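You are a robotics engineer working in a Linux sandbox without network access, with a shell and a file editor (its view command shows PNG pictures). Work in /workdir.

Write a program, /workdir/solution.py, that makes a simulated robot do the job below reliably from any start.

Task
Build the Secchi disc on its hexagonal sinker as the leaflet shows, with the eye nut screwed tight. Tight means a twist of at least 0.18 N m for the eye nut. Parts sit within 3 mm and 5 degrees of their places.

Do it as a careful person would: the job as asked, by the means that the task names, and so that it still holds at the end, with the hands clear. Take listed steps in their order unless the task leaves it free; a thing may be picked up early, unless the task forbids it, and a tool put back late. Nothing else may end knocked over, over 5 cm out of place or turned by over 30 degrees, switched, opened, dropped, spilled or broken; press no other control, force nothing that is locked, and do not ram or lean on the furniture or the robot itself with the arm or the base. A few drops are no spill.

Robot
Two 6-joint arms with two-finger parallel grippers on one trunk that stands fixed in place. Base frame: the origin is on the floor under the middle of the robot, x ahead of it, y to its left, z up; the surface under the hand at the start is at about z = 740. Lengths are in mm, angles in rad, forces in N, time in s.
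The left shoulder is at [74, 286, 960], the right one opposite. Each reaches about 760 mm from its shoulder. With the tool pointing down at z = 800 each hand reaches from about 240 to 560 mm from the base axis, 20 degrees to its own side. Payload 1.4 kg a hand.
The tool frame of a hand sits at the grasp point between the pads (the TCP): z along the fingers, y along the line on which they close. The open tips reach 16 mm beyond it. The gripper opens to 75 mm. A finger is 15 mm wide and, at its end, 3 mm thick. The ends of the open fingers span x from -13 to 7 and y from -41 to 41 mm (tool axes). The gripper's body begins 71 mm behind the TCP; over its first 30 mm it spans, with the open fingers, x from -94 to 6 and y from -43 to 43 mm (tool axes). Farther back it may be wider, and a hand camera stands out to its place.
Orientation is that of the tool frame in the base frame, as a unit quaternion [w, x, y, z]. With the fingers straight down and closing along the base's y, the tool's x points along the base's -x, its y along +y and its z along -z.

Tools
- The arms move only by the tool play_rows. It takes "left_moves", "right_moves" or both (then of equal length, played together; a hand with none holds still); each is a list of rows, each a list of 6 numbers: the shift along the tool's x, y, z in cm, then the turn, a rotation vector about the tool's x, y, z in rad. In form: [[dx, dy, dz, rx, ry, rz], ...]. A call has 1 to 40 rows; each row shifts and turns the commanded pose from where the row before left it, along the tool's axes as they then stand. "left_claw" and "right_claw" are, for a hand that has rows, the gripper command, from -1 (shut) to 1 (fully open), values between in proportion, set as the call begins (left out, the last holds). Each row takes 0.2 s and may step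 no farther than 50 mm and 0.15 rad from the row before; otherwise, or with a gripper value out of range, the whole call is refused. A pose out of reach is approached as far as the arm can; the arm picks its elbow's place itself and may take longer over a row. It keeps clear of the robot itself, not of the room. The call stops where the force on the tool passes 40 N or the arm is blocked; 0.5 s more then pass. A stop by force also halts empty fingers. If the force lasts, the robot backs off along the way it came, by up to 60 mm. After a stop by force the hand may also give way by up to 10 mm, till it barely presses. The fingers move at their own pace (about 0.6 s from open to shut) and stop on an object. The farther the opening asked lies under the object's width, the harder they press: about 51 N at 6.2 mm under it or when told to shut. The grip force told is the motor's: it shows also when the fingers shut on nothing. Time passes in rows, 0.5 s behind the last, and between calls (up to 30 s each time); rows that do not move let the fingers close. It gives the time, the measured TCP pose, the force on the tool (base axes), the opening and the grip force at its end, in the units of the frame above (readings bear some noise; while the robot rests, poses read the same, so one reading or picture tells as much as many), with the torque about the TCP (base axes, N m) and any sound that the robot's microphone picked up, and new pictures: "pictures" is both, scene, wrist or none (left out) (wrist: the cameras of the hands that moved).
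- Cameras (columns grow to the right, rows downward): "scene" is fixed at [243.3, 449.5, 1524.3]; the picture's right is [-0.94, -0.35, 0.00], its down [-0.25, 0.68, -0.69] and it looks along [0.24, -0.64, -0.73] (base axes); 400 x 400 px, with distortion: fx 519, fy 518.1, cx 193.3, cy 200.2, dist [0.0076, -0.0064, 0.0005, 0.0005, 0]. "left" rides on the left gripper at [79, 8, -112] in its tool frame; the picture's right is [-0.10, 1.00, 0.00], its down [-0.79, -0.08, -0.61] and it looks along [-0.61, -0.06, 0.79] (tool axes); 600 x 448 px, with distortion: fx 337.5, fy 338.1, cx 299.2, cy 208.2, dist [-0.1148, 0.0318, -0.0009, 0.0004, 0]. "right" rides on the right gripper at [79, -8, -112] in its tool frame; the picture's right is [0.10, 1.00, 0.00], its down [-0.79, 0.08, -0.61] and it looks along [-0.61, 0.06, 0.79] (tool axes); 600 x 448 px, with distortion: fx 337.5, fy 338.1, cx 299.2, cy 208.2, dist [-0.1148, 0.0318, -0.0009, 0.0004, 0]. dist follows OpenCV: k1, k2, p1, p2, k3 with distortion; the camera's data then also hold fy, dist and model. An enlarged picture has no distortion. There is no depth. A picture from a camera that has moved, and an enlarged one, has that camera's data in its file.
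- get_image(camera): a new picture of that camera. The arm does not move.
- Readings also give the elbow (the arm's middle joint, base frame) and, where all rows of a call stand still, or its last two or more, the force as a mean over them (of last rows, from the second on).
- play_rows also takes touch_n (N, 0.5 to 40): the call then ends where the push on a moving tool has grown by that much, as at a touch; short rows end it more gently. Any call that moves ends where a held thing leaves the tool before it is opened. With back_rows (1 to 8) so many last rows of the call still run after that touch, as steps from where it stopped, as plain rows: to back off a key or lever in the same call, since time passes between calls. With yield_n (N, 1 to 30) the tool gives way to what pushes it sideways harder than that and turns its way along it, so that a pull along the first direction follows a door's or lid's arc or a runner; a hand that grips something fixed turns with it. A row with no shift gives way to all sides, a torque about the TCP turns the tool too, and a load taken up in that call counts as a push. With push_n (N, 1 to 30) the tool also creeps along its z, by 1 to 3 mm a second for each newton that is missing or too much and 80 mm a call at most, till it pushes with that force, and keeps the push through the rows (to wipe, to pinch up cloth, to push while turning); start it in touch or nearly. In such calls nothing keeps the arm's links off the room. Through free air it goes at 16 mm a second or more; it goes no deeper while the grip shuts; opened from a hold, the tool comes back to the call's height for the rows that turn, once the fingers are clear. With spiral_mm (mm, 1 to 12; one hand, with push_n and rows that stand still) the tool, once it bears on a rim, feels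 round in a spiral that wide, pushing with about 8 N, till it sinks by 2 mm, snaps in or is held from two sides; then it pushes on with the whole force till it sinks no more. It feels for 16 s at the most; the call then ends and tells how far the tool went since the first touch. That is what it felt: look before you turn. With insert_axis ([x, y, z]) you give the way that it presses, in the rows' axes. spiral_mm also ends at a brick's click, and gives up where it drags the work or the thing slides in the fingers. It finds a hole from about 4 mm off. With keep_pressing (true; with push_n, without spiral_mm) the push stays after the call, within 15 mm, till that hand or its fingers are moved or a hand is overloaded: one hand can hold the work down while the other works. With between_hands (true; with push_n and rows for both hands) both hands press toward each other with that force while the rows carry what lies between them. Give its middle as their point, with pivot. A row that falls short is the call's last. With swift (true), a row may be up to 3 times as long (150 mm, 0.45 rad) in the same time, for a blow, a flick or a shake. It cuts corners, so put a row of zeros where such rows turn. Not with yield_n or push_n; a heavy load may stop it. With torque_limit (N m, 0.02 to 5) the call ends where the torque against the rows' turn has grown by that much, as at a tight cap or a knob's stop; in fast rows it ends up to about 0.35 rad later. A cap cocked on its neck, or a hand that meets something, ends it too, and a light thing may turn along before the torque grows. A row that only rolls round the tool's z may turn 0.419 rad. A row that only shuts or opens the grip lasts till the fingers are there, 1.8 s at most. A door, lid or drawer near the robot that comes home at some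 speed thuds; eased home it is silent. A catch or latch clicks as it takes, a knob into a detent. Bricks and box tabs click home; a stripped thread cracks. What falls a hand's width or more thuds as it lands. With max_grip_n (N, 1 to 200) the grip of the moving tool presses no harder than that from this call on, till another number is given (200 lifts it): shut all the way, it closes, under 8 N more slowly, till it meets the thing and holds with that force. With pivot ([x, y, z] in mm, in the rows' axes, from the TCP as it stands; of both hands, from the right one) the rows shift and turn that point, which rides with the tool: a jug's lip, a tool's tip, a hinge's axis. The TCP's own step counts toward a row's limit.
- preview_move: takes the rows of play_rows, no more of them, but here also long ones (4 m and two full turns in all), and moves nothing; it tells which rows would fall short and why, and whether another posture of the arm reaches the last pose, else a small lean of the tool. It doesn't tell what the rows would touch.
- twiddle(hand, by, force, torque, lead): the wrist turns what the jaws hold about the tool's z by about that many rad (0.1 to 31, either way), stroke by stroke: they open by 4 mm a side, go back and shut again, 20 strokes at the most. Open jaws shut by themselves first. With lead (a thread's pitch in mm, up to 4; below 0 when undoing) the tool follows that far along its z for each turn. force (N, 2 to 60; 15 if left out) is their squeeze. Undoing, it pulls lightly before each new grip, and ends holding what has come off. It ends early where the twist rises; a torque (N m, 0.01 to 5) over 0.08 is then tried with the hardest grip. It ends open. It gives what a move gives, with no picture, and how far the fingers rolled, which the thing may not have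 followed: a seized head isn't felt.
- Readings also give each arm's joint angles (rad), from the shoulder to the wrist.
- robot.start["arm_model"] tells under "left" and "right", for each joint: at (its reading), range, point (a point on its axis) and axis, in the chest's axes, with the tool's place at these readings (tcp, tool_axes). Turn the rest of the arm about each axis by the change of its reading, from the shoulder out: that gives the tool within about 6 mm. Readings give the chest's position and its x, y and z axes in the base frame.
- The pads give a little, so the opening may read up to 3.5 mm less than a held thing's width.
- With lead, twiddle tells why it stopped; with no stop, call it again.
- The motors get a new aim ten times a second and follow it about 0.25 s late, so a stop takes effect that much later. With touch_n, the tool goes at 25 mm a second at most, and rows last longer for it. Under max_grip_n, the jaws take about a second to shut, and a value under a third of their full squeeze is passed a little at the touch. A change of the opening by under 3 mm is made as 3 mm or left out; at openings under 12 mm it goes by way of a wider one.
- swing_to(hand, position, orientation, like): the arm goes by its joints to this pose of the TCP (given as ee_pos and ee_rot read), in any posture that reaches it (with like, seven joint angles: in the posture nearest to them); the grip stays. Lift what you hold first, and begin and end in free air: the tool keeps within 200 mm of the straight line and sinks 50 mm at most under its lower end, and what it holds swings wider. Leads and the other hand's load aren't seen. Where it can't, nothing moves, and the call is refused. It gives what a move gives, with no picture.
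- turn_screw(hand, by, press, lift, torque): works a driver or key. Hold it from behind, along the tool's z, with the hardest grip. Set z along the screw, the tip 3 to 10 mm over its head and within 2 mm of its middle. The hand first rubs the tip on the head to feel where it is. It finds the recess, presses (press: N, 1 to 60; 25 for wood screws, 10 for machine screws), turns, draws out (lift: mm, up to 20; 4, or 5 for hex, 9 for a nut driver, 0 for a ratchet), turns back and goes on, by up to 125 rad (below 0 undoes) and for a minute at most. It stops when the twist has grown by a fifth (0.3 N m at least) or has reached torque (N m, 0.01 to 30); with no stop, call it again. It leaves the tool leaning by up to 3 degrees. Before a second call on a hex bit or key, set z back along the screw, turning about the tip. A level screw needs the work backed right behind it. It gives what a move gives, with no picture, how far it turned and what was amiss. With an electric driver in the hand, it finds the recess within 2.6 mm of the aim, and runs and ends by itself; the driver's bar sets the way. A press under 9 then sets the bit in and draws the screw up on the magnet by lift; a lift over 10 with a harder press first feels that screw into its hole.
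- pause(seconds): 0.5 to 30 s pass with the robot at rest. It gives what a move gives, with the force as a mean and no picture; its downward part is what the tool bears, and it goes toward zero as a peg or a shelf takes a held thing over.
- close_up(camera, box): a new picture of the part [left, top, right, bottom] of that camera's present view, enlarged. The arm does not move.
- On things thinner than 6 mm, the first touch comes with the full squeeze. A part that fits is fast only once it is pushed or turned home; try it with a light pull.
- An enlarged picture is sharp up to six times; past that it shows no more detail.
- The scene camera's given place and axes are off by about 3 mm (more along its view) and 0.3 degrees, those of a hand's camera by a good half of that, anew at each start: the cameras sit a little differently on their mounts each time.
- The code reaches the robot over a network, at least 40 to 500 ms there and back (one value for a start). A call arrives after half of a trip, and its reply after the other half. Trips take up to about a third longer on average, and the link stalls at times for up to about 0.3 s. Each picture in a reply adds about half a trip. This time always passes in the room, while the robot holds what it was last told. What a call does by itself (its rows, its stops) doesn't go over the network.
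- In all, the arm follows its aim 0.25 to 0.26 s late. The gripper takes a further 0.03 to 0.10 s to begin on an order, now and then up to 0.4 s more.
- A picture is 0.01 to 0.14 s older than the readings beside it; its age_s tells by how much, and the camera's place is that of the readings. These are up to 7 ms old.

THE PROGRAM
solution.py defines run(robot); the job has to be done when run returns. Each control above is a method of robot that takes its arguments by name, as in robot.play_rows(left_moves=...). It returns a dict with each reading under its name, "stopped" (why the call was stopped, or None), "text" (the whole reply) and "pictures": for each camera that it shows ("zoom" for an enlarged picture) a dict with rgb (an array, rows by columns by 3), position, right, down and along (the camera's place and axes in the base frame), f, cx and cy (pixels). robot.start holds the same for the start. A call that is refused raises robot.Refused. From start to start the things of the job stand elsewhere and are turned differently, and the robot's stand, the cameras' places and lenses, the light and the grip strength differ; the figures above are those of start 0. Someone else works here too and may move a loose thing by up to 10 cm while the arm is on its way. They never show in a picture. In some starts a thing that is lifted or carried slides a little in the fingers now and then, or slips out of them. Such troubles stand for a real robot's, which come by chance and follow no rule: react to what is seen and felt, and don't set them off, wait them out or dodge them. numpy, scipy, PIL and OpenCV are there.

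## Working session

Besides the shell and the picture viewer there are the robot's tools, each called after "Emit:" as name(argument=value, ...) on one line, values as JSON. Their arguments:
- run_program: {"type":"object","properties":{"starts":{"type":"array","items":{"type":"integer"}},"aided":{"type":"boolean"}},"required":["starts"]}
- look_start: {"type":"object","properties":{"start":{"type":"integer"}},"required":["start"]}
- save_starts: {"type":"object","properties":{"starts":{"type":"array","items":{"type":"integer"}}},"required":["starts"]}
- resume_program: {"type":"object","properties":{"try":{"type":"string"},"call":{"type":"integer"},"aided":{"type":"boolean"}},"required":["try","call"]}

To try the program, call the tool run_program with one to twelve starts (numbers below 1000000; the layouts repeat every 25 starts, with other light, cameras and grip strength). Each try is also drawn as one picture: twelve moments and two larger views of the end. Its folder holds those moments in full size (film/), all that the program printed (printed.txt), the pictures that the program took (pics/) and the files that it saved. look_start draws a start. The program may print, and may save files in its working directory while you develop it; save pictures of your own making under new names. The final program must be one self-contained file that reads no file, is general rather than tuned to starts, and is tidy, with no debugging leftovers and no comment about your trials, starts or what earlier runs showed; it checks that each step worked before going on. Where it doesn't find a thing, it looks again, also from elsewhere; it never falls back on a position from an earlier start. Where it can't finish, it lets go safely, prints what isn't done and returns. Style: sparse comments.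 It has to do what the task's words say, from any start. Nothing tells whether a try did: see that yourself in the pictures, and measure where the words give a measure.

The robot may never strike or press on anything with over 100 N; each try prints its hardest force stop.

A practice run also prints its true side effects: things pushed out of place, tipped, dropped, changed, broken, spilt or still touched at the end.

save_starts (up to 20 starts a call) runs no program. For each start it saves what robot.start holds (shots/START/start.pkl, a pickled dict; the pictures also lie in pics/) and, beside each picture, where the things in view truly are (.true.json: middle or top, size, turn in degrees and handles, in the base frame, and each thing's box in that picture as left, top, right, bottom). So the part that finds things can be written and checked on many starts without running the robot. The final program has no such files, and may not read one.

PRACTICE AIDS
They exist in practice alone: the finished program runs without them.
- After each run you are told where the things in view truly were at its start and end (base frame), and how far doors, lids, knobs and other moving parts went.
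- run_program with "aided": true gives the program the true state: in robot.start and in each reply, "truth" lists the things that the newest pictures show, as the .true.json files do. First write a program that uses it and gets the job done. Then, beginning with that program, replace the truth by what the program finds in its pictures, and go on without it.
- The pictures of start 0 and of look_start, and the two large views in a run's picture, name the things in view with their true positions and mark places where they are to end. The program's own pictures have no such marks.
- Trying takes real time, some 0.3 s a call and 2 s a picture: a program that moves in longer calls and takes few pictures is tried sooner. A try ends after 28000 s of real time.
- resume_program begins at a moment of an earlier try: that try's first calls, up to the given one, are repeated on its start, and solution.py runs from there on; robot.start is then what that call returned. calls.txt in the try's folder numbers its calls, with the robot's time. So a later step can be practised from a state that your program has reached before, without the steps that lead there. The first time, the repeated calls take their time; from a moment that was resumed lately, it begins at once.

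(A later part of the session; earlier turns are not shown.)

```bash
cd /workdir; wc -l dev/{kin,cam,fit,shapes,parts,arm,bench,plan,job}.py; head -120 runs/017_start124/printed.txt | cut -c1-220
```

```text
   94 dev/kin.py
   69 dev/cam.py
  161 dev/fit.py
   90 dev/shapes.py
  127 dev/parts.py
  212 dev/arm.py
  170 dev/bench.py
  197 dev/plan.py
  390 dev/job.py
 1510 total
[4] cal left [-0.52 -1.28 -3.62] [0.67 8.92 5.9 ] [39.36 36.69 24.54] 0.79 388
[4] cal left [-0.03 -0.03 -0.01] [-0.05  0.03  0.1 ] [1.81 1.67 1.18] 0.79 388
[5] cal left [ 0.02 -0.01  0.01] [-0.    0.06  0.01] [0.35 0.33 0.4 ] 0.81 388
[6] spot cushion [-63.99 -68.39   0.  ] (0.52, array([-63.2 , -70.98,   4.78]), array([-0.05,  0.05,  1.  ]))
[7] spot cushion [ -13.46 -235.48   -8.  ] (0.47, array([ -11.39, -238.84,   -3.46]), array([-0.02,  0.04,  1.  ]))
[8] spot cushion [-63.99 -68.39   0.  ] (0.62, array([-63.63, -70.6 ,   5.19]), array([-0.03,  0.05,  1.  ]))
[9] spot collar [ -58.07 -127.68    0.  ] (0.68, array([ -56.27, -128.17,    5.61]), array([-0.03,  0.05,  1.  ]))
[10] spot eye nut [   3.2  -127.68    0.  ] (0.88, array([  13.87, -125.09,    8.33]), array([ 0.7 ,  0.67, -0.25]))
[10] travel left [-41.31 106.15 130.75] 77.8 1
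[12] cal left [-0.11 -0.22  0.1 ] [4.78 4.31 0.56] [4.1  3.67 5.59] 0.82 379
[12] travel left [-248.21  447.67  231.93] 94.3 1
[15] cal right [ 0.18  2.08 -0.21] [ 1.62 10.22 -6.19] [39.03 36.66 22.15] 0.87 361
[15] cal right [-0.    0.03 -0.01] [ 0.21 -0.01  0.33] [1.81 1.67 1.1 ] 0.87 361
[16] cal right [-0.01  0.02 -0.02] [-0.04 -0.09  0.04] [0.36 0.34 0.44] 0.86 361
[17] spot cushion [ -23.48 -236.51   -8.  ] (0.58, array([ -14.9 , -237.85,    1.9 ]), array([-0.5 ,  0.13,  0.85]))
[17] travel right [-58.81 -15.58 123.04] 63.6 1
[19] cal right [ 0.43 -0.66 -0.27] [-0.6  4.2  4. ] [5.09 3.72 5.45] 0.79 422
[19] travel right [ -68.82 -211.78  183.78] 58.9 1
[21] cal right [-0.22 -0.15  0.13] [-1.5  -1.79 -0.71] [1.69 1.84 1.41] 0.8 348
[22] spot cushion [ -12.1  -236.11   -8.  ] (0.84, array([ -15.78, -237.31,    7.53]), array([-0.07, -0.01,  1.  ]))
[22] grasp cushion right 40.2 [-68.04 -72.18  19.27] 0.01 0.5 46.0
[22] travel right [-68.04 -72.18  64.27] 41.4 1
[25] cal right [ 0.   -0.16 -0.14] [1.74 1.53 1.41] [2.39 1.77 2.06] 0.82 383
[26] measure cushion (0.68, array([-64.98, -72.92,   6.47]), array([-1.35, -2.33,  1.28]), array([-0.04, -0.01,  1.  ])) true [-62. -71.   4.] yaw -152.0 tilt 0
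[26] grasp cushion right 41.6 [-69.51 -75.44  20.38] 0.02 0.54 46.0
[29] cal right [ 0.14 -0.05 -0.05] [ 0.17 -0.   -0.16] [0.91 1.04 0.65] 0.77 347
[30] measure cushion (0.76, array([-68.7 , -75.1 ,   8.32]), array([-3.73, -2.17,  1.84]), array([-0.01, -0.01,  1.  ])) true [-62. -71.   4.] yaw -152.0 tilt 0
[36] measure cushion (0.83, array([-67.98, -74.25,   7.19]), array([ 0.73,  0.85, -1.13]), array([0., 0., 1.])) true [-62. -71.   4.] yaw -152.0 tilt 0
[37] close [-0.93 -0.37 -0.3 ] [-1.1 -1.2  0.2]
[38] gap 30.7 16.4 [-0.93  0.43 -0.8 ]
[40] held cushion 0.76 [ 1.01 -0.13 15.52] [-0.57 -0.01 -0.82] 30.7 [-68.31 -73.65  48.11] true [-63. -70.  45.] yaw -149.0 tilt 4
[40] travel right [ -6.93  -4.15 122.29] 16.6 2
[43] cal right [ 0.08 -0.11  0.02] [-0.77  0.38 -0.2 ] [1.28 1.28 0.97] 0.79 308
[44] held cushion 0.91 [-1.15  0.46 18.61] [-0.56 -0.   -0.83] 30.7 [  2.43   2.66 108.92] true [  5.   4. 107.] yaw -147.0 tilt 1
[51] cal right [ 0.12 -0.15 -0.14] [ 0.62 -0.6   0.11] [0.66 0.8  0.44] 0.77 362
[52] held cushion 0.9 [-1.57  0.17 19.55] [-0.55 -0.   -0.83] 30.7 [ 0.18  0.86 93.2 ] true [ 1.  1. 92.] yaw -147.0 tilt 1
[58] cal right [ 0.07 -0.11  0.04] [-0.55  0.5  -0.02] [0.55 0.71 0.35] 0.77 364
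[59] held cushion 0.89 [-1.17  0.21 20.09] [-0.56 -0.   -0.83] 30.7 [ 0.33 -0.48 93.25] true [ 2.  0. 92.] yaw -147.0 tilt 1
[60] down [-0.57  0.23 87.89] [ 0.92 -1.76  0.35] [ 0.1 -0.3 -0.6] 1.1 30.7
[61] down [ 1.21  0.63 87.84] [-0.13 -2.68 -2.  ] [2.5 1.8 0. ] 3.6 30.7
[62] down [ 0.85  0.56 87.41] [-0.51 -2.92 -4.01] [0.2 0.8 1.9] 5.7 30.7
[63] down [ 0.97  0.77 87.65] [-1.13 -3.33 -6.65] [3.2 2.9 2.4] 8.4 30.7
[64] down [ 1.    0.43 87.03] [-1.77 -3.33 -8.44] [-2.3 -1.6  1.6] 10.3 30.7
[65] down [ 1.01  0.79 87.06] [ -1.99  -4.39 -10.86] [3.4 1.3 3.6] 12.8 30.7
[66] down [ 1.32  0.34 86.6 ] [ -3.65  -3.03 -12.75] [-7.6 -4.9  3.9] 14.9 30.7
[67] down [ 1.1   0.76 86.39] [ -3.83  -4.1  -14.89] [-0.9 -1.7  5.2] 17.1 30.7
[68] held cushion 0.92 [-1.86 -0.49 19.62] [-0.56 -0.   -0.83] 30.7 [ 1.7   0.3  91.17] true [ 3.  1. 91.] yaw -147.0 tilt 0
[68] try (0, 0) [ 1.74  0.33 87.17]
[77] cal right [ 0.06 -0.04 -0.  ] [-0.34  0.   -0.44] [0.69 0.89 0.41] 0.78 365
[78] held cushion 0.89 [-1.4   0.96 20.03] [-0.56 -0.   -0.83] 30.7 [ 0.91  2.22 94.  ] true [ 2.  2. 93.] yaw -147.0 tilt 1
[81] cal right [ 0.06 -0.06 -0.04] [ 0.29 -0.26  0.12] [0.47 0.62 0.3 ] 0.75 361
[82] held cushion 0.9 [-1.41  0.62 20.26] [-0.56 -0.   -0.83] 30.7 [ 1.67  1.1  93.98] true [ 3.  1. 93.] yaw -147.0 tilt 1
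[83] down [ 0.97  1.01 87.97] [ 1.56 -2.95 -1.16] [-1.  -0.7  0.3] 0.5 30.7
[84] down [ 1.11  0.91 87.3 ] [ 1.3  -2.38 -3.  ] [ 0.6 -0.6  0.8] 2.3 30.7
[85] down [ 1.16  0.93 87.2 ] [ 1.27 -2.25 -5.4 ] [0.3 0.  1.7] 4.7 30.7
[86] down [ 1.41  0.86 87.54] [ 0.93 -1.87 -8.2 ] [4.6 3.4 2.7] 7.6 30.7
[87] down [ 2.1   1.03 87.27] [  0.23  -1.98 -10.37] [0.7 0.7 4.2] 9.8 30.7
[88] down [ 2.29  1.23 87.07] [ -0.63  -1.87 -12.6 ] [-1.6 -0.6  3.6] 12.1 30.7
[89] down [ 2.58  1.56 87.13] [ -1.51  -2.18 -15.03] [-0.9 -0.4  4.8] 14.6 30.7
[90] down [ 2.52  1.58 86.73] [ -2.05  -2.69 -17.01] [-6.5 -3.1  5.2] 16.7 30.7
[91] held cushion 0.89 [-1.91  0.44 19.94] [-0.56 -0.   -0.83] 30.7 [ 2.79  1.53 91.27] true [ 4.  2. 91.] yaw -147.0 tilt 0
[91] try (1.6, 0) [ 2.81  1.54 87.27]
[104] cal right [ 0.04 -0.05  0.03] [-0.2   0.58 -0.11] [0.66 0.86 0.4 ] 0.76 369
[105] held cushion 0.9 [-1.56  0.49 20.03] [-0.56 -0.   -0.83] 30.7 [-1.54 -1.43 95.55] true [ 0. -1. 94.] yaw -147.0 tilt 1
[106] down [-0.6  -0.28 90.3 ] [ 0.04 -1.23 -1.46] [2.1 1.1 2.8] 1.2 30.7
[107] down [-1.08 -0.77 88.43] [ 0.06 -1.03 -2.08] [ 1.4 -0.2  0.5] 1.9 30.7
[108] down [-1.78 -0.81 86.8 ] [ 0.56 -1.03 -2.96] [-2.7 -2.8  0.8] 2.7 30.7
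[109] down [-0.75 -1.06 85.72] [-0.38 -0.52 -4.38] [ 0.7 -0.2  2.6] 4.2 30.7
[110] down [-1.1  -0.38 82.6 ] [-0.1  -1.52 -3.78] [0.7 1.1 2. ] 3.6 30.7
[111] held cushion 0.9 [-1.81  0.4  20.18] [-0.56 -0.   -0.83] 30.7 [-0.81 -0.28 86.62] true [ 0.  0. 86.] yaw -147.0 tilt 0
[111] try (-1.6, 0) [-0.79 -0.3  82.62]
[112] down [-1.22 -0.47 74.72] [ 0.02 -1.54 -2.79] [ 0.7 -0.2  1.2] 0.0 30.7
[113] down [-1.2  -0.34 67.44] [-0.17 -1.79 -2.51] [-0.1  0.5  1. ] 0.0 30.7
[114] down [-1.92  0.44 60.54] [ 0.41 -2.77 -2.63] [-4.3 -3.1  0.7] 0.1 30.7
[115] down [-0.79 -1.02 54.17] [-0.35 -2.13 -3.25] [-0.4  0.3  1.5] 0.7 30.7
[116] down [-0.49 -1.18 47.51] [-1.12 -1.6  -3.56] [-0.9  0.3  1.1] 1.1 30.7
[117] down [-0.72 -1.02 41.26] [-1.22 -1.92 -4.34] [-1.2 -1.1  1.2] 1.8 30.7
[118] down [-0.8  -0.36 34.  ] [-1.49 -2.46 -4.08] [1.5 0.3 1.2] 1.6 30.7
[119] down [-1.   -0.43 30.93] [-1.55 -2.73 -4.  ] [ 0.1 -1.4  1.8] 1.5 30.7
[122] cal right [ 0.02 -0.07  0.06] [-0.27  0.41  0.11] [0.77 0.93 0.53] 0.76 370
[123] measure cushion (0.2, array([13.21,  9.97,  4.06]), array([ 13.21,   9.97, -29.94]), array([0.15, 0.09, 0.98])) true [ 0.  0. 34.] yaw -147.0 tilt 0
[123] TROUBLE the cushion does not sit on the stud
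[124] travel right [ -68.74 -212.28  183.78] 41.3 1
[126] cal right [-0.11 -0.07  0.05] [ 0.48 -0.38  0.16] [0.95 1.11 0.68] 0.8 357
[126] travel right [-80.6  -74.69 183.78] 126.0 1
[128] cal right [ 0.02  0.01 -0.07] [ 0.14 -0.4  -0.17] [0.93 1.07 0.65] 0.84 450
[128] travel right [-166.94 -139.07  192.15] 134.3 1
[130] cal right [-0.09 -0.02 -0.12] [-0.63 -1.44 -0.43] [0.85 1.06 0.66] 0.77 254
[130] travel right [-90.46  29.61 154.94] 85.3 1
[132] cal right [ 0.12  0.01 -0.1 ] [ 0.14  0.54 -0.43] [0.86 1.01 0.6 ] 0.78 403
[132] travel right [ -89.04 -329.55  183.78] 78.0 1
[134] cal right [-0.18 -0.    0.14] [-0.05  1.54 -1.06] [1.03 1.31 0.78] 0.97 116
[134] travel right [-192.23   44.39  183.78] 140.7 1
[136] cal right [ 0.1   0.25 -0.11] [ 1.48  0.96 -1.25] [1.01 1.16 0.75] 0.71 359
[136] travel right [-211.45 -296.74  192.15] 167.3 1
[138] cal right [-0.1   0.1   0.15] [-0.01  0.15 -1.01] [0.95 1.08 0.78] 0.76 271
[138] travel right [-246.2  -409.84  233.78] 184.1 1
[139] travel left [-81.56 328.86 192.15] 154.9 1
[141] cal left [-0.29  0.2   0.14] [-5.34  1.6   1.53] [3.08 2.08 2.27] 0.38 370
[141] travel left [-248.23  447.85  231.89] 163.8 1
[142] travel right [ -66.25 -177.95  183.78] 148.4 1
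[144] cal right [-0.15 -0.11  0.09] [-0.96 -0.26  0.13] [1.03 1.18 0.67] 0.81 280
[144] travel right [-89.81 -41.49 183.78] 114.0 1
[146] cal right [ 0.04 -0.03  0.02] [0.09 0.04 0.07] [0.81 0.95 0.55] 0.84 486
[146] travel right [-171.57 -119.14  192.15] 121.1 1
[148] cal right [ 0.06 -0.1   0.01] [-0.29 -0.27  0.25] [0.81 0.98 0.58] 0.89 238
[148] travel right [-117.88   82.63  154.94] 117.6 1
[150] cal right [ 0.01 -0.01 -0.14] [ 1.05 -1.47 -0.08] [0.9  1.03 0.62] 0.8 462
[150] travel right [ -75.83 -298.07  183.78] 82.1 1
[152] cal right [-0.02 -0.02  0.02] [0.4  0.17 0.26] [0.91 1.09 0.69] 1.0 52
[152] travel right [-213.67   71.33  183.78] 130.5 1
[154] cal right [-0.02  0.24 -0.01] [ 1.04 -1.97 -1.2 ] [0.88 1.02 0.65] 0.78 362
[154] travel right [-204.87 -277.36  192.15] 175.4 1
[156] cal right [-0.02  0.07  0.06] [-0.17  0.47  0.11] [0.91 1.03 0.71] 0.95 116
[156] travel right [-245.91 -411.05  233.44] 182.3 1
[157] travel left [-75.93 309.07 192.15] 154.6 1
[159] cal left [ 0.29  0.29 -0.18] [-5.59  3.45 -4.69] [3.19 2.33 2.39] 0.75 232
[159] travel left [-242.18  446.38  232.13] 161.7 1
[160] travel right [ -54.3  -243.9   183.78] 157.7 1
[162] cal right [-0.05 -0.09 -0.03] [-0.08  0.67 -0.54] [0.96 1.06 0.64] 0.9 285
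```

```bash
cd /workdir; ls; cat mk.sh; wc -l dev/*.py
```

```text
__pycache__
build.sh
dev
dv.py
gt.py
gt32.pkl
gt57.pkl
gt7.pkl
kin0.py
m.png
m_left.png
m_right.png
m_scene.png
mk.sh
mont.py
off.py
old
pics
reg.py
runs
shots
solution.py
start0
t.py
tab.py
#!/bin/bash
# mk.sh [extra dev modules]  -> dev build ;  mk.sh final -> stripped build
cd /workdir
M="kin cam fit shapes parts arm bench plan job"
if [ "$1" = final ]; then for m in $M; do cat dev/$m.py; done | grep -v '# dbg$' > solution.py
else for m in $M dbg "$@"; do cat dev/$m.py; done > solution.py; fi
python3 -c "import ast;ast.parse(open('solution.py').read())"
  212 dev/arm.py
  170 dev/bench.py
   69 dev/cam.py
   37 dev/dbg.py
   18 dev/e1.py
   21 dev/e10.py
   21 dev/e11.py
   22 dev/e2.py
   26 dev/e3.py
   37 dev/e4.py
    7 dev/e5.py
   23 dev/e6.py
   23 dev/e7.py
   35 dev/e8.py
   31 dev/e9.py
  161 dev/fit.py
   96 dev/fit0.py
  390 dev/job.py
   94 dev/kin.py
   33 dev/mot0.py
  127 dev/parts.py
  197 dev/plan.py
   90 dev/shapes.py
   50 dev/world0.py
 1990 total
```

```bash
cd /workdir; cat dev/kin.py dev/cam.py dev/fit.py dev/shapes.py
```

```text
from collections import namedtuple
from functools import lru_cache
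from itertools import product

import numpy as np
import cv2
from scipy.optimize import minimize
from scipy.spatial.transform import Rotation as Rot

UP = np.array([0.0, 0.0, 1.0])
Q_LOW = np.array([-2.583, -1.535, 0.035, -1.535, 0.035, -2.059])
Q_HIGH = np.array([3.019, 2.059, 3.054, 1.535, 3.106, 2.059])
UPPER, FORE, FORE_BEND = 264.0, np.hypot(245.0, 60.0), np.arctan2(60.0, 245.0)


def rot(v):
    return cv2.Rodrigues(np.asarray(v, float).reshape(3))[0]


def rotvec(R):
    return Rot.from_matrix(R).as_rotvec()


def unit(v):
    v = np.asarray(v, float)
    return v / np.linalg.norm(v)


def wrap(a):
    return (a + np.pi) % (2 * np.pi) - np.pi


def rx(a):
    c, s = np.cos(a), np.sin(a)
    return np.array([[1, 0, 0], [0, c, -s], [0, s, c]])


def ry(a):
    c, s = np.cos(a), np.sin(a)
    return np.array([[c, 0, s], [0, 1, 0], [-s, 0, c]])


def rz(a):
    c, s = np.cos(a), np.sin(a)
    return np.array([[c, -s, 0], [s, c, 0], [0, 0, 1]])


DOWN = np.diag([-1.0, 1.0, -1.0])


def tool_rot(yaw, lean=0.0, bank=0.0):
    """Fingers down, leaning by `lean` toward the heading `yaw`."""
    return rz(yaw) @ rx(bank) @ ry(-lean) @ DOWN


def forward(side, q):
    """TCP, tool axes, joint points and joint axes; side is +1 (left) or -1 (right)."""
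    R = rz(-side * q[0])
    base = np.array([60.0, 300.0 * side, 960.0])
    shoulder = base + 20 * R[:, 0]
    pitch = R[:, 1]
    R = R @ ry(q[1])
    elbow = shoulder + R @ [0, 0, UPPER]
    R = R @ ry(q[2] - np.pi / 2)
    wrist = elbow + R @ [245.0, 0, 60.0]
    R = R @ ry(q[3] - np.pi / 2)
    knuckle = wrist + R @ [0, 0, -74.0]
    swivel = side * R[:, 0]
    R = R @ rx(side * (q[4] - np.pi / 2))
    roll = side * R[:, 2]
    R = R @ rz(side * q[5])
    tcp = knuckle + R @ [-44.0, 0, -166.3]
    points = np.array([base, shoulder, elbow, wrist, knuckle, knuckle])
    axes = np.array([-side * UP, pitch, pitch, pitch, swivel, roll])
    return tcp, R @ DOWN, points, axes


def inverse(side, p, R):
    """Elbow-up joint angles and the spare reach in mm (below 0: out of reach)."""
    knuckle = p - 44.0 * R[:, 0] - 166.3 * R[:, 2] - [60.0, 300.0 * side, 960.0]
    az = np.arctan2(knuckle[1], knuckle[0])
    A = rz(-az)
    k, L = A @ knuckle, A @ R @ DOWN
    tilt = np.arctan2(L[0, 2], L[2, 2])
    swivel = -np.arcsin(np.clip(L[1, 2], -1, 1))
    M = rx(-swivel) @ ry(-tilt) @ L
    r, h = k[0] + 74 * np.sin(tilt) - 20, k[2] + 74 * np.cos(tilt)
    d = np.hypot(r, h)
    bend = np.arccos(np.clip((d * d - UPPER ** 2 - FORE ** 2) / (2 * UPPER * FORE), -1, 1))
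    q1 = np.arctan2(r, h) - np.arctan2(FORE * np.sin(bend), UPPER + FORE * np.cos(bend))
    q2 = bend + FORE_BEND
    q = np.array([-side * az, q1, q2, wrap(tilt + np.pi - q1 - q2), np.pi / 2 + side * swivel,
                  side * np.arctan2(M[1, 0], M[0, 0])])
    return q, UPPER + FORE - d


class View:
    """A picture with its camera; the columns of R are the camera's right, down and along."""

    def __init__(self, pic):
        self.rgb = np.ascontiguousarray(pic['rgb'])
        self.h, self.w = self.rgb.shape[:2]
        self.t = np.array(pic['position'], float)
        u, _, vt = np.linalg.svd(np.array([pic['right'], pic['down'], pic['along']], float).T)
        self.R = u @ vt
        self.f = np.array([pic['f'], pic.get('fy', pic['f'])], float)
        self.c = np.array([pic['cx'], pic['cy']], float)
        self.dist = np.array(pic.get('dist', np.zeros(5)), float)
        self.smooth = cv2.GaussianBlur(self.rgb.astype(np.float32), (0, 0), 0.8)
        self.hidden = np.zeros((self.h, self.w), np.uint8)

    def pixels(self, C):
        """Pixels of points given in the camera's axes."""
        z = np.maximum(C[..., 2], 1.0)
        x, y = C[..., 0] / z, C[..., 1] / z
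        k1, k2, p1, p2, _ = self.dist
        r2 = np.minimum(x * x + y * y, 2.0)
        g = 1 + k1 * r2 + k2 * r2 * r2
        xd = x * g + 2 * p1 * x * y + p2 * (r2 + 2 * x * x)
        yd = y * g + p1 * (r2 + 2 * y * y) + 2 * p2 * x * y
        return np.stack([xd, yd], -1) * self.f + self.c

    def project(self, X):
        return self.pixels((np.asarray(X, float) - self.t) @ self.R)

    def rays(self, uv):
        uv = np.asarray(uv, float)
        ones = np.ones_like(uv[..., :1])
        xy = (uv - self.c) / self.f
        for _ in range(8 if self.dist.any() else 0):
            xy = xy + (uv - self.pixels(np.concatenate([xy, ones], -1))) / self.f
        return np.concatenate([xy, ones], -1) @ self.R.T

    def on_level(self, uv, z):
        d = self.rays(uv)
        return self.t + d * ((z - self.t[2]) / np.minimum(d[..., 2:], -1e-6))

    def sees(self, X, margin=3):
        """Which points lie in the picture, clear of what is marked as hidden."""
        C = (np.asarray(X, float) - self.t) @ self.R
        u, v = np.moveaxis(np.rint(np.clip(self.pixels(C), -1e4, 1e4)).astype(int), -1, 0)
        ok = (C[..., 2] > 20) & (u >= margin) & (u < self.w - margin) & (v >= margin) & (v < self.h - margin)
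        return ok & (self.hidden[np.clip(v, 0, self.h - 1), np.clip(u, 0, self.w - 1)] == 0)

    def hide(self, X, grow=0, mask=None, value=1):
        """Marks the convex hull of these points as hidden, or paints it into another mask."""
        X, mask = np.asarray(X, float), self.hidden if mask is None else mask
        X = X[(X - self.t) @ self.R[:, 2] > 10]
        if len(X) > 2:
            hull = cv2.convexHull(np.rint(np.clip(self.project(X), -2e4, 2e4)).astype(np.int32))
            cv2.fillConvexPoly(mask, hull, value)
            if grow:
                cv2.polylines(mask, [hull], True, value, 2 * grow)

    def scale(self, X):
        """Pixels to a millimetre at this point."""
        return self.f[0] / max((X - self.t) @ self.R[:, 2], 20.0)


def sample(image, uv):
    """Bilinear values of an image at an (n, m, 2) array of pixels."""
    uv = uv.astype(np.float32)
    return cv2.remap(image, uv[..., 0], uv[..., 1], cv2.INTER_LINEAR, borderMode=cv2.BORDER_REPLICATE)


# An edge model is an array of rows: point, tangent, inward direction, colour that grows inward.
PLAIN = np.zeros(3)
GREEN = np.array([-0.9, 0.8, 0.1])
RED = np.array([0.8, -0.6, -0.2])
YELLOW = np.array([0.55, 0.25, -0.8])
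DARK = np.array([-0.33, -0.33, -0.33])


def edge_rows(P, T, inward=PLAIN, cue=PLAIN):
    return np.concatenate([np.broadcast_to(a, P.shape) for a in (P, T, inward, cue)], 1)


def line(a, b, n, inward=PLAIN, cue=PLAIN):
    a, b = np.asarray(a, float), np.asarray(b, float)
    return edge_rows(a + np.linspace(0.08, 0.92, n)[:, None] * (b - a), unit(b - a), inward, cue)


def compass(n):
    a = (np.arange(n) + 0.5) * 2 * np.pi / n
    return np.stack([np.cos(a), np.sin(a), 0 * a], 1)


def circle(r, z, n):
    e = compass(n)
    return edge_rows(r * e + z * UP, np.cross(UP, e))


def cylinder(eye, r, z0, z1, n, cue=PLAIN, creases=True):
    """The outline of an upright cylinder, and the near half of the rim that faces the eye."""
    e = compass(n)
    near = e @ eye > r
    out = []
    for z, facing, inward in ((z1, eye[2] > z1, -UP), (z0, eye[2] < z0, UP)):
        P, T = r * e + z * UP, np.cross(UP, e)
        out.append(edge_rows(P, T, -e if facing else inward, cue)[near != facing])
        if facing and creases:
            out.append(edge_rows(P, T)[near])
    d = np.hypot(eye[0], eye[1])
    for s in (-1, 1) if d > r else ():
        side = rz(s * np.arccos(r / d)) @ [eye[0] / d, eye[1] / d, 0]
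        out.append(line(r * side + z0 * UP, r * side + z1 * UP, max(2, min(n, int(n * (z1 - z0) / r / 6))), -side, cue))
    return np.concatenate(out)


def prism(eye, r, z0, z1, foot):
    """The edges of a hexagonal prism with two corners on the x axis."""
    V = [rz(i * np.pi / 3) @ [r, 0, 0] for i in range(7)]
    facing = [(V[i] + V[i + 1]) @ (eye - V[i]) > 0 for i in range(6)]
    out = []
    for i in range(6):
        if facing[i] or not foot:
            out.append(line(V[i] + z1 * UP, V[i + 1] + z1 * UP, 10))
        if facing[i] or facing[i - 1]:
            out.append(line(V[i] + z0 * UP, V[i] + z1 * UP, 5))
        if facing[i] and foot:
            out.append(line(V[i] + z0 * UP, V[i + 1] + z0 * UP, 10, UP, -GREEN))
    return np.concatenate(out)


def moved(E, R, t):
    return np.concatenate([E[:, :3] @ R.T + t, E[:, 3:6] @ R.T, E[:, 6:9] @ R.T, E[:, 9:]], 1)


def edge_profiles(view, E, steps):
    """Pixels, normals and edge strengths along the normals, for edges given in the base frame."""
    uv = view.project(E[:, :3])
    along = view.project(E[:, :3] + 0.1 * E[:, 3:6]) - uv
    along /= np.maximum(np.linalg.norm(along, axis=1), 1e-9)[:, None]
    normal = along[:, ::-1] * [1, -1]
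    inward = view.project(E[:, :3] + 0.1 * E[:, 6:9]) - uv
    normal[(normal * inward).sum(1) < 0] *= -1
    at = uv[:, None] + np.r_[steps[0] - 1, steps[0] - 0.5, steps, steps[-1] + 0.5, steps[-1] + 1][:, None] * normal[:, None]
    colour = sum(sample(view.smooth, at + k * along[:, None]) for k in (-1.5, 0, 1.5)) / 3
    change, mean = (colour[:, 4:] - colour[:, :-4]) / 2, (colour[:, 4:] + colour[:, :-4]) / 2
    plain = np.linalg.norm(change, axis=2) / 1.7
    tinted = np.einsum('nkc,nc->nk', change * 120 / (mean + 20), E[:, 9:])
    return uv, normal, np.where(E[:, 9:].any(1)[:, None], np.clip(tinted, 0, 2 * plain), plain)


def find_edges(view, E, reach):
    """The best edge pixel within reach of each model point, its normal and a weight."""
    steps = np.arange(-reach - 1, reach + 1.1, 0.5)
    uv, normal, s = edge_profiles(view, E, steps)
    peak = np.zeros(s.shape, bool)
    peak[:, 1:-1] = (s[:, 1:-1] >= s[:, :-2]) & (s[:, 1:-1] > s[:, 2:])
    merit = peak * s / (s + 8) * np.exp(-0.5 * (steps / (0.8 * reach)) ** 2)
    n, k = np.arange(len(s)), np.clip(merit.argmax(1), 1, len(steps) - 2)
    a, b, c = s[n, k - 1], s[n, k], s[n, k + 1]
    offset = steps[k] + np.clip(0.25 * (a - c) / np.minimum(a - 2 * b + c, -1e-6), -0.5, 0.5)
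    return uv + offset[:, None] * normal, normal, np.clip((b * peak[n, k] - 1.5) / 4, 0, 1)


class Fit:
    """Fits a rigid shape to the edges in some views.

    x is the turn about the origin and the shift from the first guess (R, t), with prior covariance `cov`;
    `reaches` are the search distances in mm. `support` is the share of the model that lies on edges.
    """

    def __init__(self, views, shape, R, t, cov, reaches, start=None):
        cov = np.diag(np.square(cov)) if np.ndim(cov) == 1 else cov
        prior = np.linalg.inv(cov)
        self.x = np.zeros(6) if start is None else np.array(start, float)
        self.cov, self.support, self.count = cov, 0.0, 0
        for reach in reaches:
            self.R, self.t = rot(self.x[:3]) @ R, t + self.x[3:]
            found = [self.match(v, shape, reach) for v in views]
            found = [f for f in found if f is not None]
            if not found:
                self.support, self.count = 0.0, 0
                break
            r, J, weight, spread, fine = (np.concatenate(k) for k in zip(*found))
            dx = np.zeros(6)
            for c in (2.5, 1.8, 1.3, 1, 1):
                w = weight / (1 + ((r + J @ dx) / (c * spread)) ** 2) ** 2 / (1.5 * spread) ** 2
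                H = J.T @ (J * w[:, None]) + prior
                dx = -np.linalg.solve(H, J.T @ (w * r) + prior @ self.x)
            self.x = self.x + dx
            self.cov, self.count = np.linalg.inv(H), len(r)
            self.support = float(np.mean(weight * (np.abs(r + J @ dx) < fine)))
        self.R, self.t = rot(self.x[:3]) @ R, t + self.x[3:]

    def match(self, view, shape, reach):
        E = moved(shape((view.t - self.t) @ self.R), self.R, self.t)
        E = E[view.sees(E[:, :3])]
        if len(E) < 4:
            return None
        P = E[:, :3]
        scale = view.f[0] / np.median((P - view.t) @ view.R[:, 2])
        pixels = float(np.clip(np.rint(reach * scale), 2, 45))
        seen, normal, weight = find_edges(view, E, pixels)
        uv = view.project(P)
        grad = np.stack([((view.project(P + 0.01 * e) - uv) * normal).sum(1) / 0.01 for e in np.eye(3)], 1)
        J = np.concatenate([np.cross(P - self.t, grad), grad], 1)
        ones = np.ones(len(P))
        return ((uv - seen) * normal).sum(1), J, weight, max(0.6, pixels / 4) * ones, max(0.9, 0.35 * scale) * ones


def search(view, shape, poses, span):
    """Slides the shape over the picture by up to `span` mm in each pose; gives (merit, R, t, new pixel of t), best first."""
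    k = min(1.0, 1.3 / view.scale(poses[0][1]))
    small = cv2.resize(view.smooth, None, fx=k, fy=k, interpolation=cv2.INTER_AREA)
    gx, gy = (cv2.Sobel(small, cv2.CV_32F, *d) / 8 for d in ((1, 0), (0, 1)))
    field = (np.square(gx + 1j * gy).sum(2) / ((gx * gx + gy * gy).sum(2) + 60))
    field = cv2.GaussianBlur(np.dstack([field.real, field.imag]).astype(np.float32), (0, 0), 1.0)
    n = int(np.ceil(span * k * view.scale(poses[0][1]) / 1.5))
    shifts = 1.5 * np.mgrid[-n:n + 1, -n:n + 1].reshape(2, -1).T
    out = []
    for R, t in poses:
        E = moved(shape((view.t - t) @ R), R, t)
        E = E[view.sees(E[:, :3])]
        if len(E) > 12:
            uv = view.project(E[:, :3])
            along = (view.project(E[:, :3] + 0.1 * E[:, 3:6]) - uv) @ [1, 1j]
            across = -np.square(along / np.maximum(np.abs(along), 1e-9))
            seen = sample(field, (uv + 0.5) * k - 0.5 + shifts[:, None])
            merit = (seen[..., 0] @ across.real + seen[..., 1] @ across.imag) / (len(E) + 10)
            out.append((merit.max(), R, t, view.project(t) + shifts[merit.argmax()] / k))
    return sorted(out, key=lambda item: -item[0])


# Places count from the foot of the sinker's socket, in the board's axes: x toward the leaflet, y toward the stand.
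BOARD_TOP, TABLE, LEAFLET_X, LEAFLET_SLOPE = 748.0, -8.0, 120.0, 0.48
BOARD_AT, BOARD_HALF = np.array([0.0, 50.0, 0.0]), np.array([105.0, 265.0])
STAND_AT, STAND_R, STAND_H, PIN_H = np.array([0.0, 210.0, 0.0]), 30.0, 16.0, 26.0
SOCKET_R, SOCKET_H, HEX_R, HEX_H, STUD_R, STUD_H, HOLE_R = 39.3, 14.0, 28.9, 30.0, 3.9, 87.0, 5.2
FINGER_BACK = np.array([(22.5, -47.0), (11.1, -20.0), (7.2, -10.0), (5.6, 0.0), (3.1, 13.7)])
FINGER_SLANT = np.array([(-46.1, -42.0), (-17.9, 0.0), (-5.9, 14.0)])
FINGER_CORNER, CAMERA_AT = np.array([6.0, 0.0, 16.0]), np.array([79.0, 0.0, -112.0])


def finger_edges(gap):
    out = []
    for s in (-1, 1):
        back = [(6, s * (gap / 2 + y), z) for y, z in FINGER_BACK]
        slant = [(x, s * gap / 2, z) for x, z in FINGER_SLANT]
        out += [line(a, b, n, [0, -s, 0], DARK) for a, b, n in zip(back, back[1:], (12, 4, 5, 7))]
        out += [line(a, b, n, [0, s, 0], DARK) for a, b, n in zip(slant, slant[1:], (12, 7))]
        out.append(line((6, s * (gap / 2 + 1.8), 15.2), (6, s * (gap / 2 + 0.6), 15.2), 2, -UP, DARK))
    return np.concatenate(out)


def hand_hulls(gap):
    """Convex pieces that cover what a hand's camera sees of the hand, in tool axes."""
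    hulls = [[(x, y, z) for x in (-94, 8) for y in (-64, 64) for z in (-60, -100)]]
    for s in (-1, 1):
        for part in (((6, 0, 16), (6, 3, 16), (-6, 0, 16), (-26, 0, -10), (6, 7.5, -10), (6, 0, -10)),
                     ((-26, 0, -10), (6, 7.5, -10), (6, 0, -10), (-70, 0, -70), (6, 26, -52), (6, 26, -70), (6, 0, -70))):
            hulls.append([(x, s * (gap / 2 + y), z) for x, y, z in part])
    return [np.array(h, float) for h in hulls]


@lru_cache(None)
def hand_balls(gap):
    """Rows of x, y, z and radius that outline the hand, in tool axes; the fingers' have no radius."""
    out = []
    for z in (16, 12, 8, 4, 0, -5, -10, -17, -25, -35, -47, -58):
        thick, front = np.interp(z, *FINGER_BACK.T[::-1]), np.interp(z, *FINGER_SLANT.T[::-1])
        for x in np.linspace(front, 6, 5):
            out += [(x, s * (gap / 2 + y), z, 0) for s in (-1, 1) for y in (0, np.interp(x, (front, 6), (3, thick)))]
    out += [(x, y, -76, 14) for x in (-80, -56, -32, -8) for y in (-52, -26, 0, 26, 52)]
    out += [(x, 0, -110, 12) for x in (15, 32, 50)]
    return np.array(out + [(*CAMERA_AT, 28), (-44, 0, -130, 50), (-44, 0, -190, 60)], float)


def column_depth(P, r, z0, z1, flat=None):
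    """Signed distance to an upright cylinder, or to a column whose sideways distance is `flat`."""
    a = np.hypot(P[..., 0], P[..., 1]) - r if flat is None else flat
    b = np.abs(P[..., 2] - (z0 + z1) / 2) - (z1 - z0) / 2
    return np.minimum(np.maximum(a, b), 0) + np.hypot(np.maximum(a, 0), np.maximum(b, 0))


def off_board(P):
    return (np.abs(P[..., :2] - BOARD_AT[:2]) - BOARD_HALF).max(-1)


def floor_depth(P):
    return np.minimum(P[..., 2] - TABLE, column_depth(P, 0, -50, 0, off_board(P)))


def fixture_depth(P):
    across = np.abs(P @ compass(6).T).max(-1)
    leaflet = (LEAFLET_X + LEAFLET_SLOPE * (P[..., 2] - TABLE) - P[..., 0]) / np.hypot(1, LEAFLET_SLOPE)
    return np.min([column_depth(P, 0, -20, SOCKET_H, across - 0.866 * SOCKET_R), column_depth(P, 0, 0, HEX_H, across - 0.866 * HEX_R),
                   column_depth(P, STUD_R, 0, STUD_H), column_depth(P - STAND_AT, STAND_R, -20, STAND_H),
                   column_depth(P - STAND_AT, 4, 0, PIN_H), leaflet], 0)


def drum(r, z0, z1, n=16):
    return np.concatenate([r * compass(n) + z * UP for z in (z0, z1)])


def board_edges(eye):
    V = [BOARD_AT + np.r_[BOARD_HALF * k, 0] for k in ((1, 1), (-1, 1), (-1, -1), (1, -1), (1, 1))]
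    out = []
    for a, b in zip(V, V[1:]):
        inward = np.cross(UP, unit(b - a))
        shift = 0.4 * inward + (-7.3 if inward @ (eye - a) < 0 else -0.6) * UP
        out.append(line(a + shift, b + shift, int(np.linalg.norm(b - a) / 6), inward, GREEN))
    return np.concatenate(out)


def stud_edges(eye, z0):
    side = unit(np.cross(UP, eye)) * STUD_R
    return np.concatenate([line(s * side + z0 * UP, s * side + (STUD_H - 2) * UP, 16) for s in (-1, 1)])


def sinker_edges(eye):
    return np.concatenate([prism(eye, SOCKET_R, 0, SOCKET_H, True), prism(eye, HEX_R, SOCKET_H, HEX_H - 0.3, False)])
```

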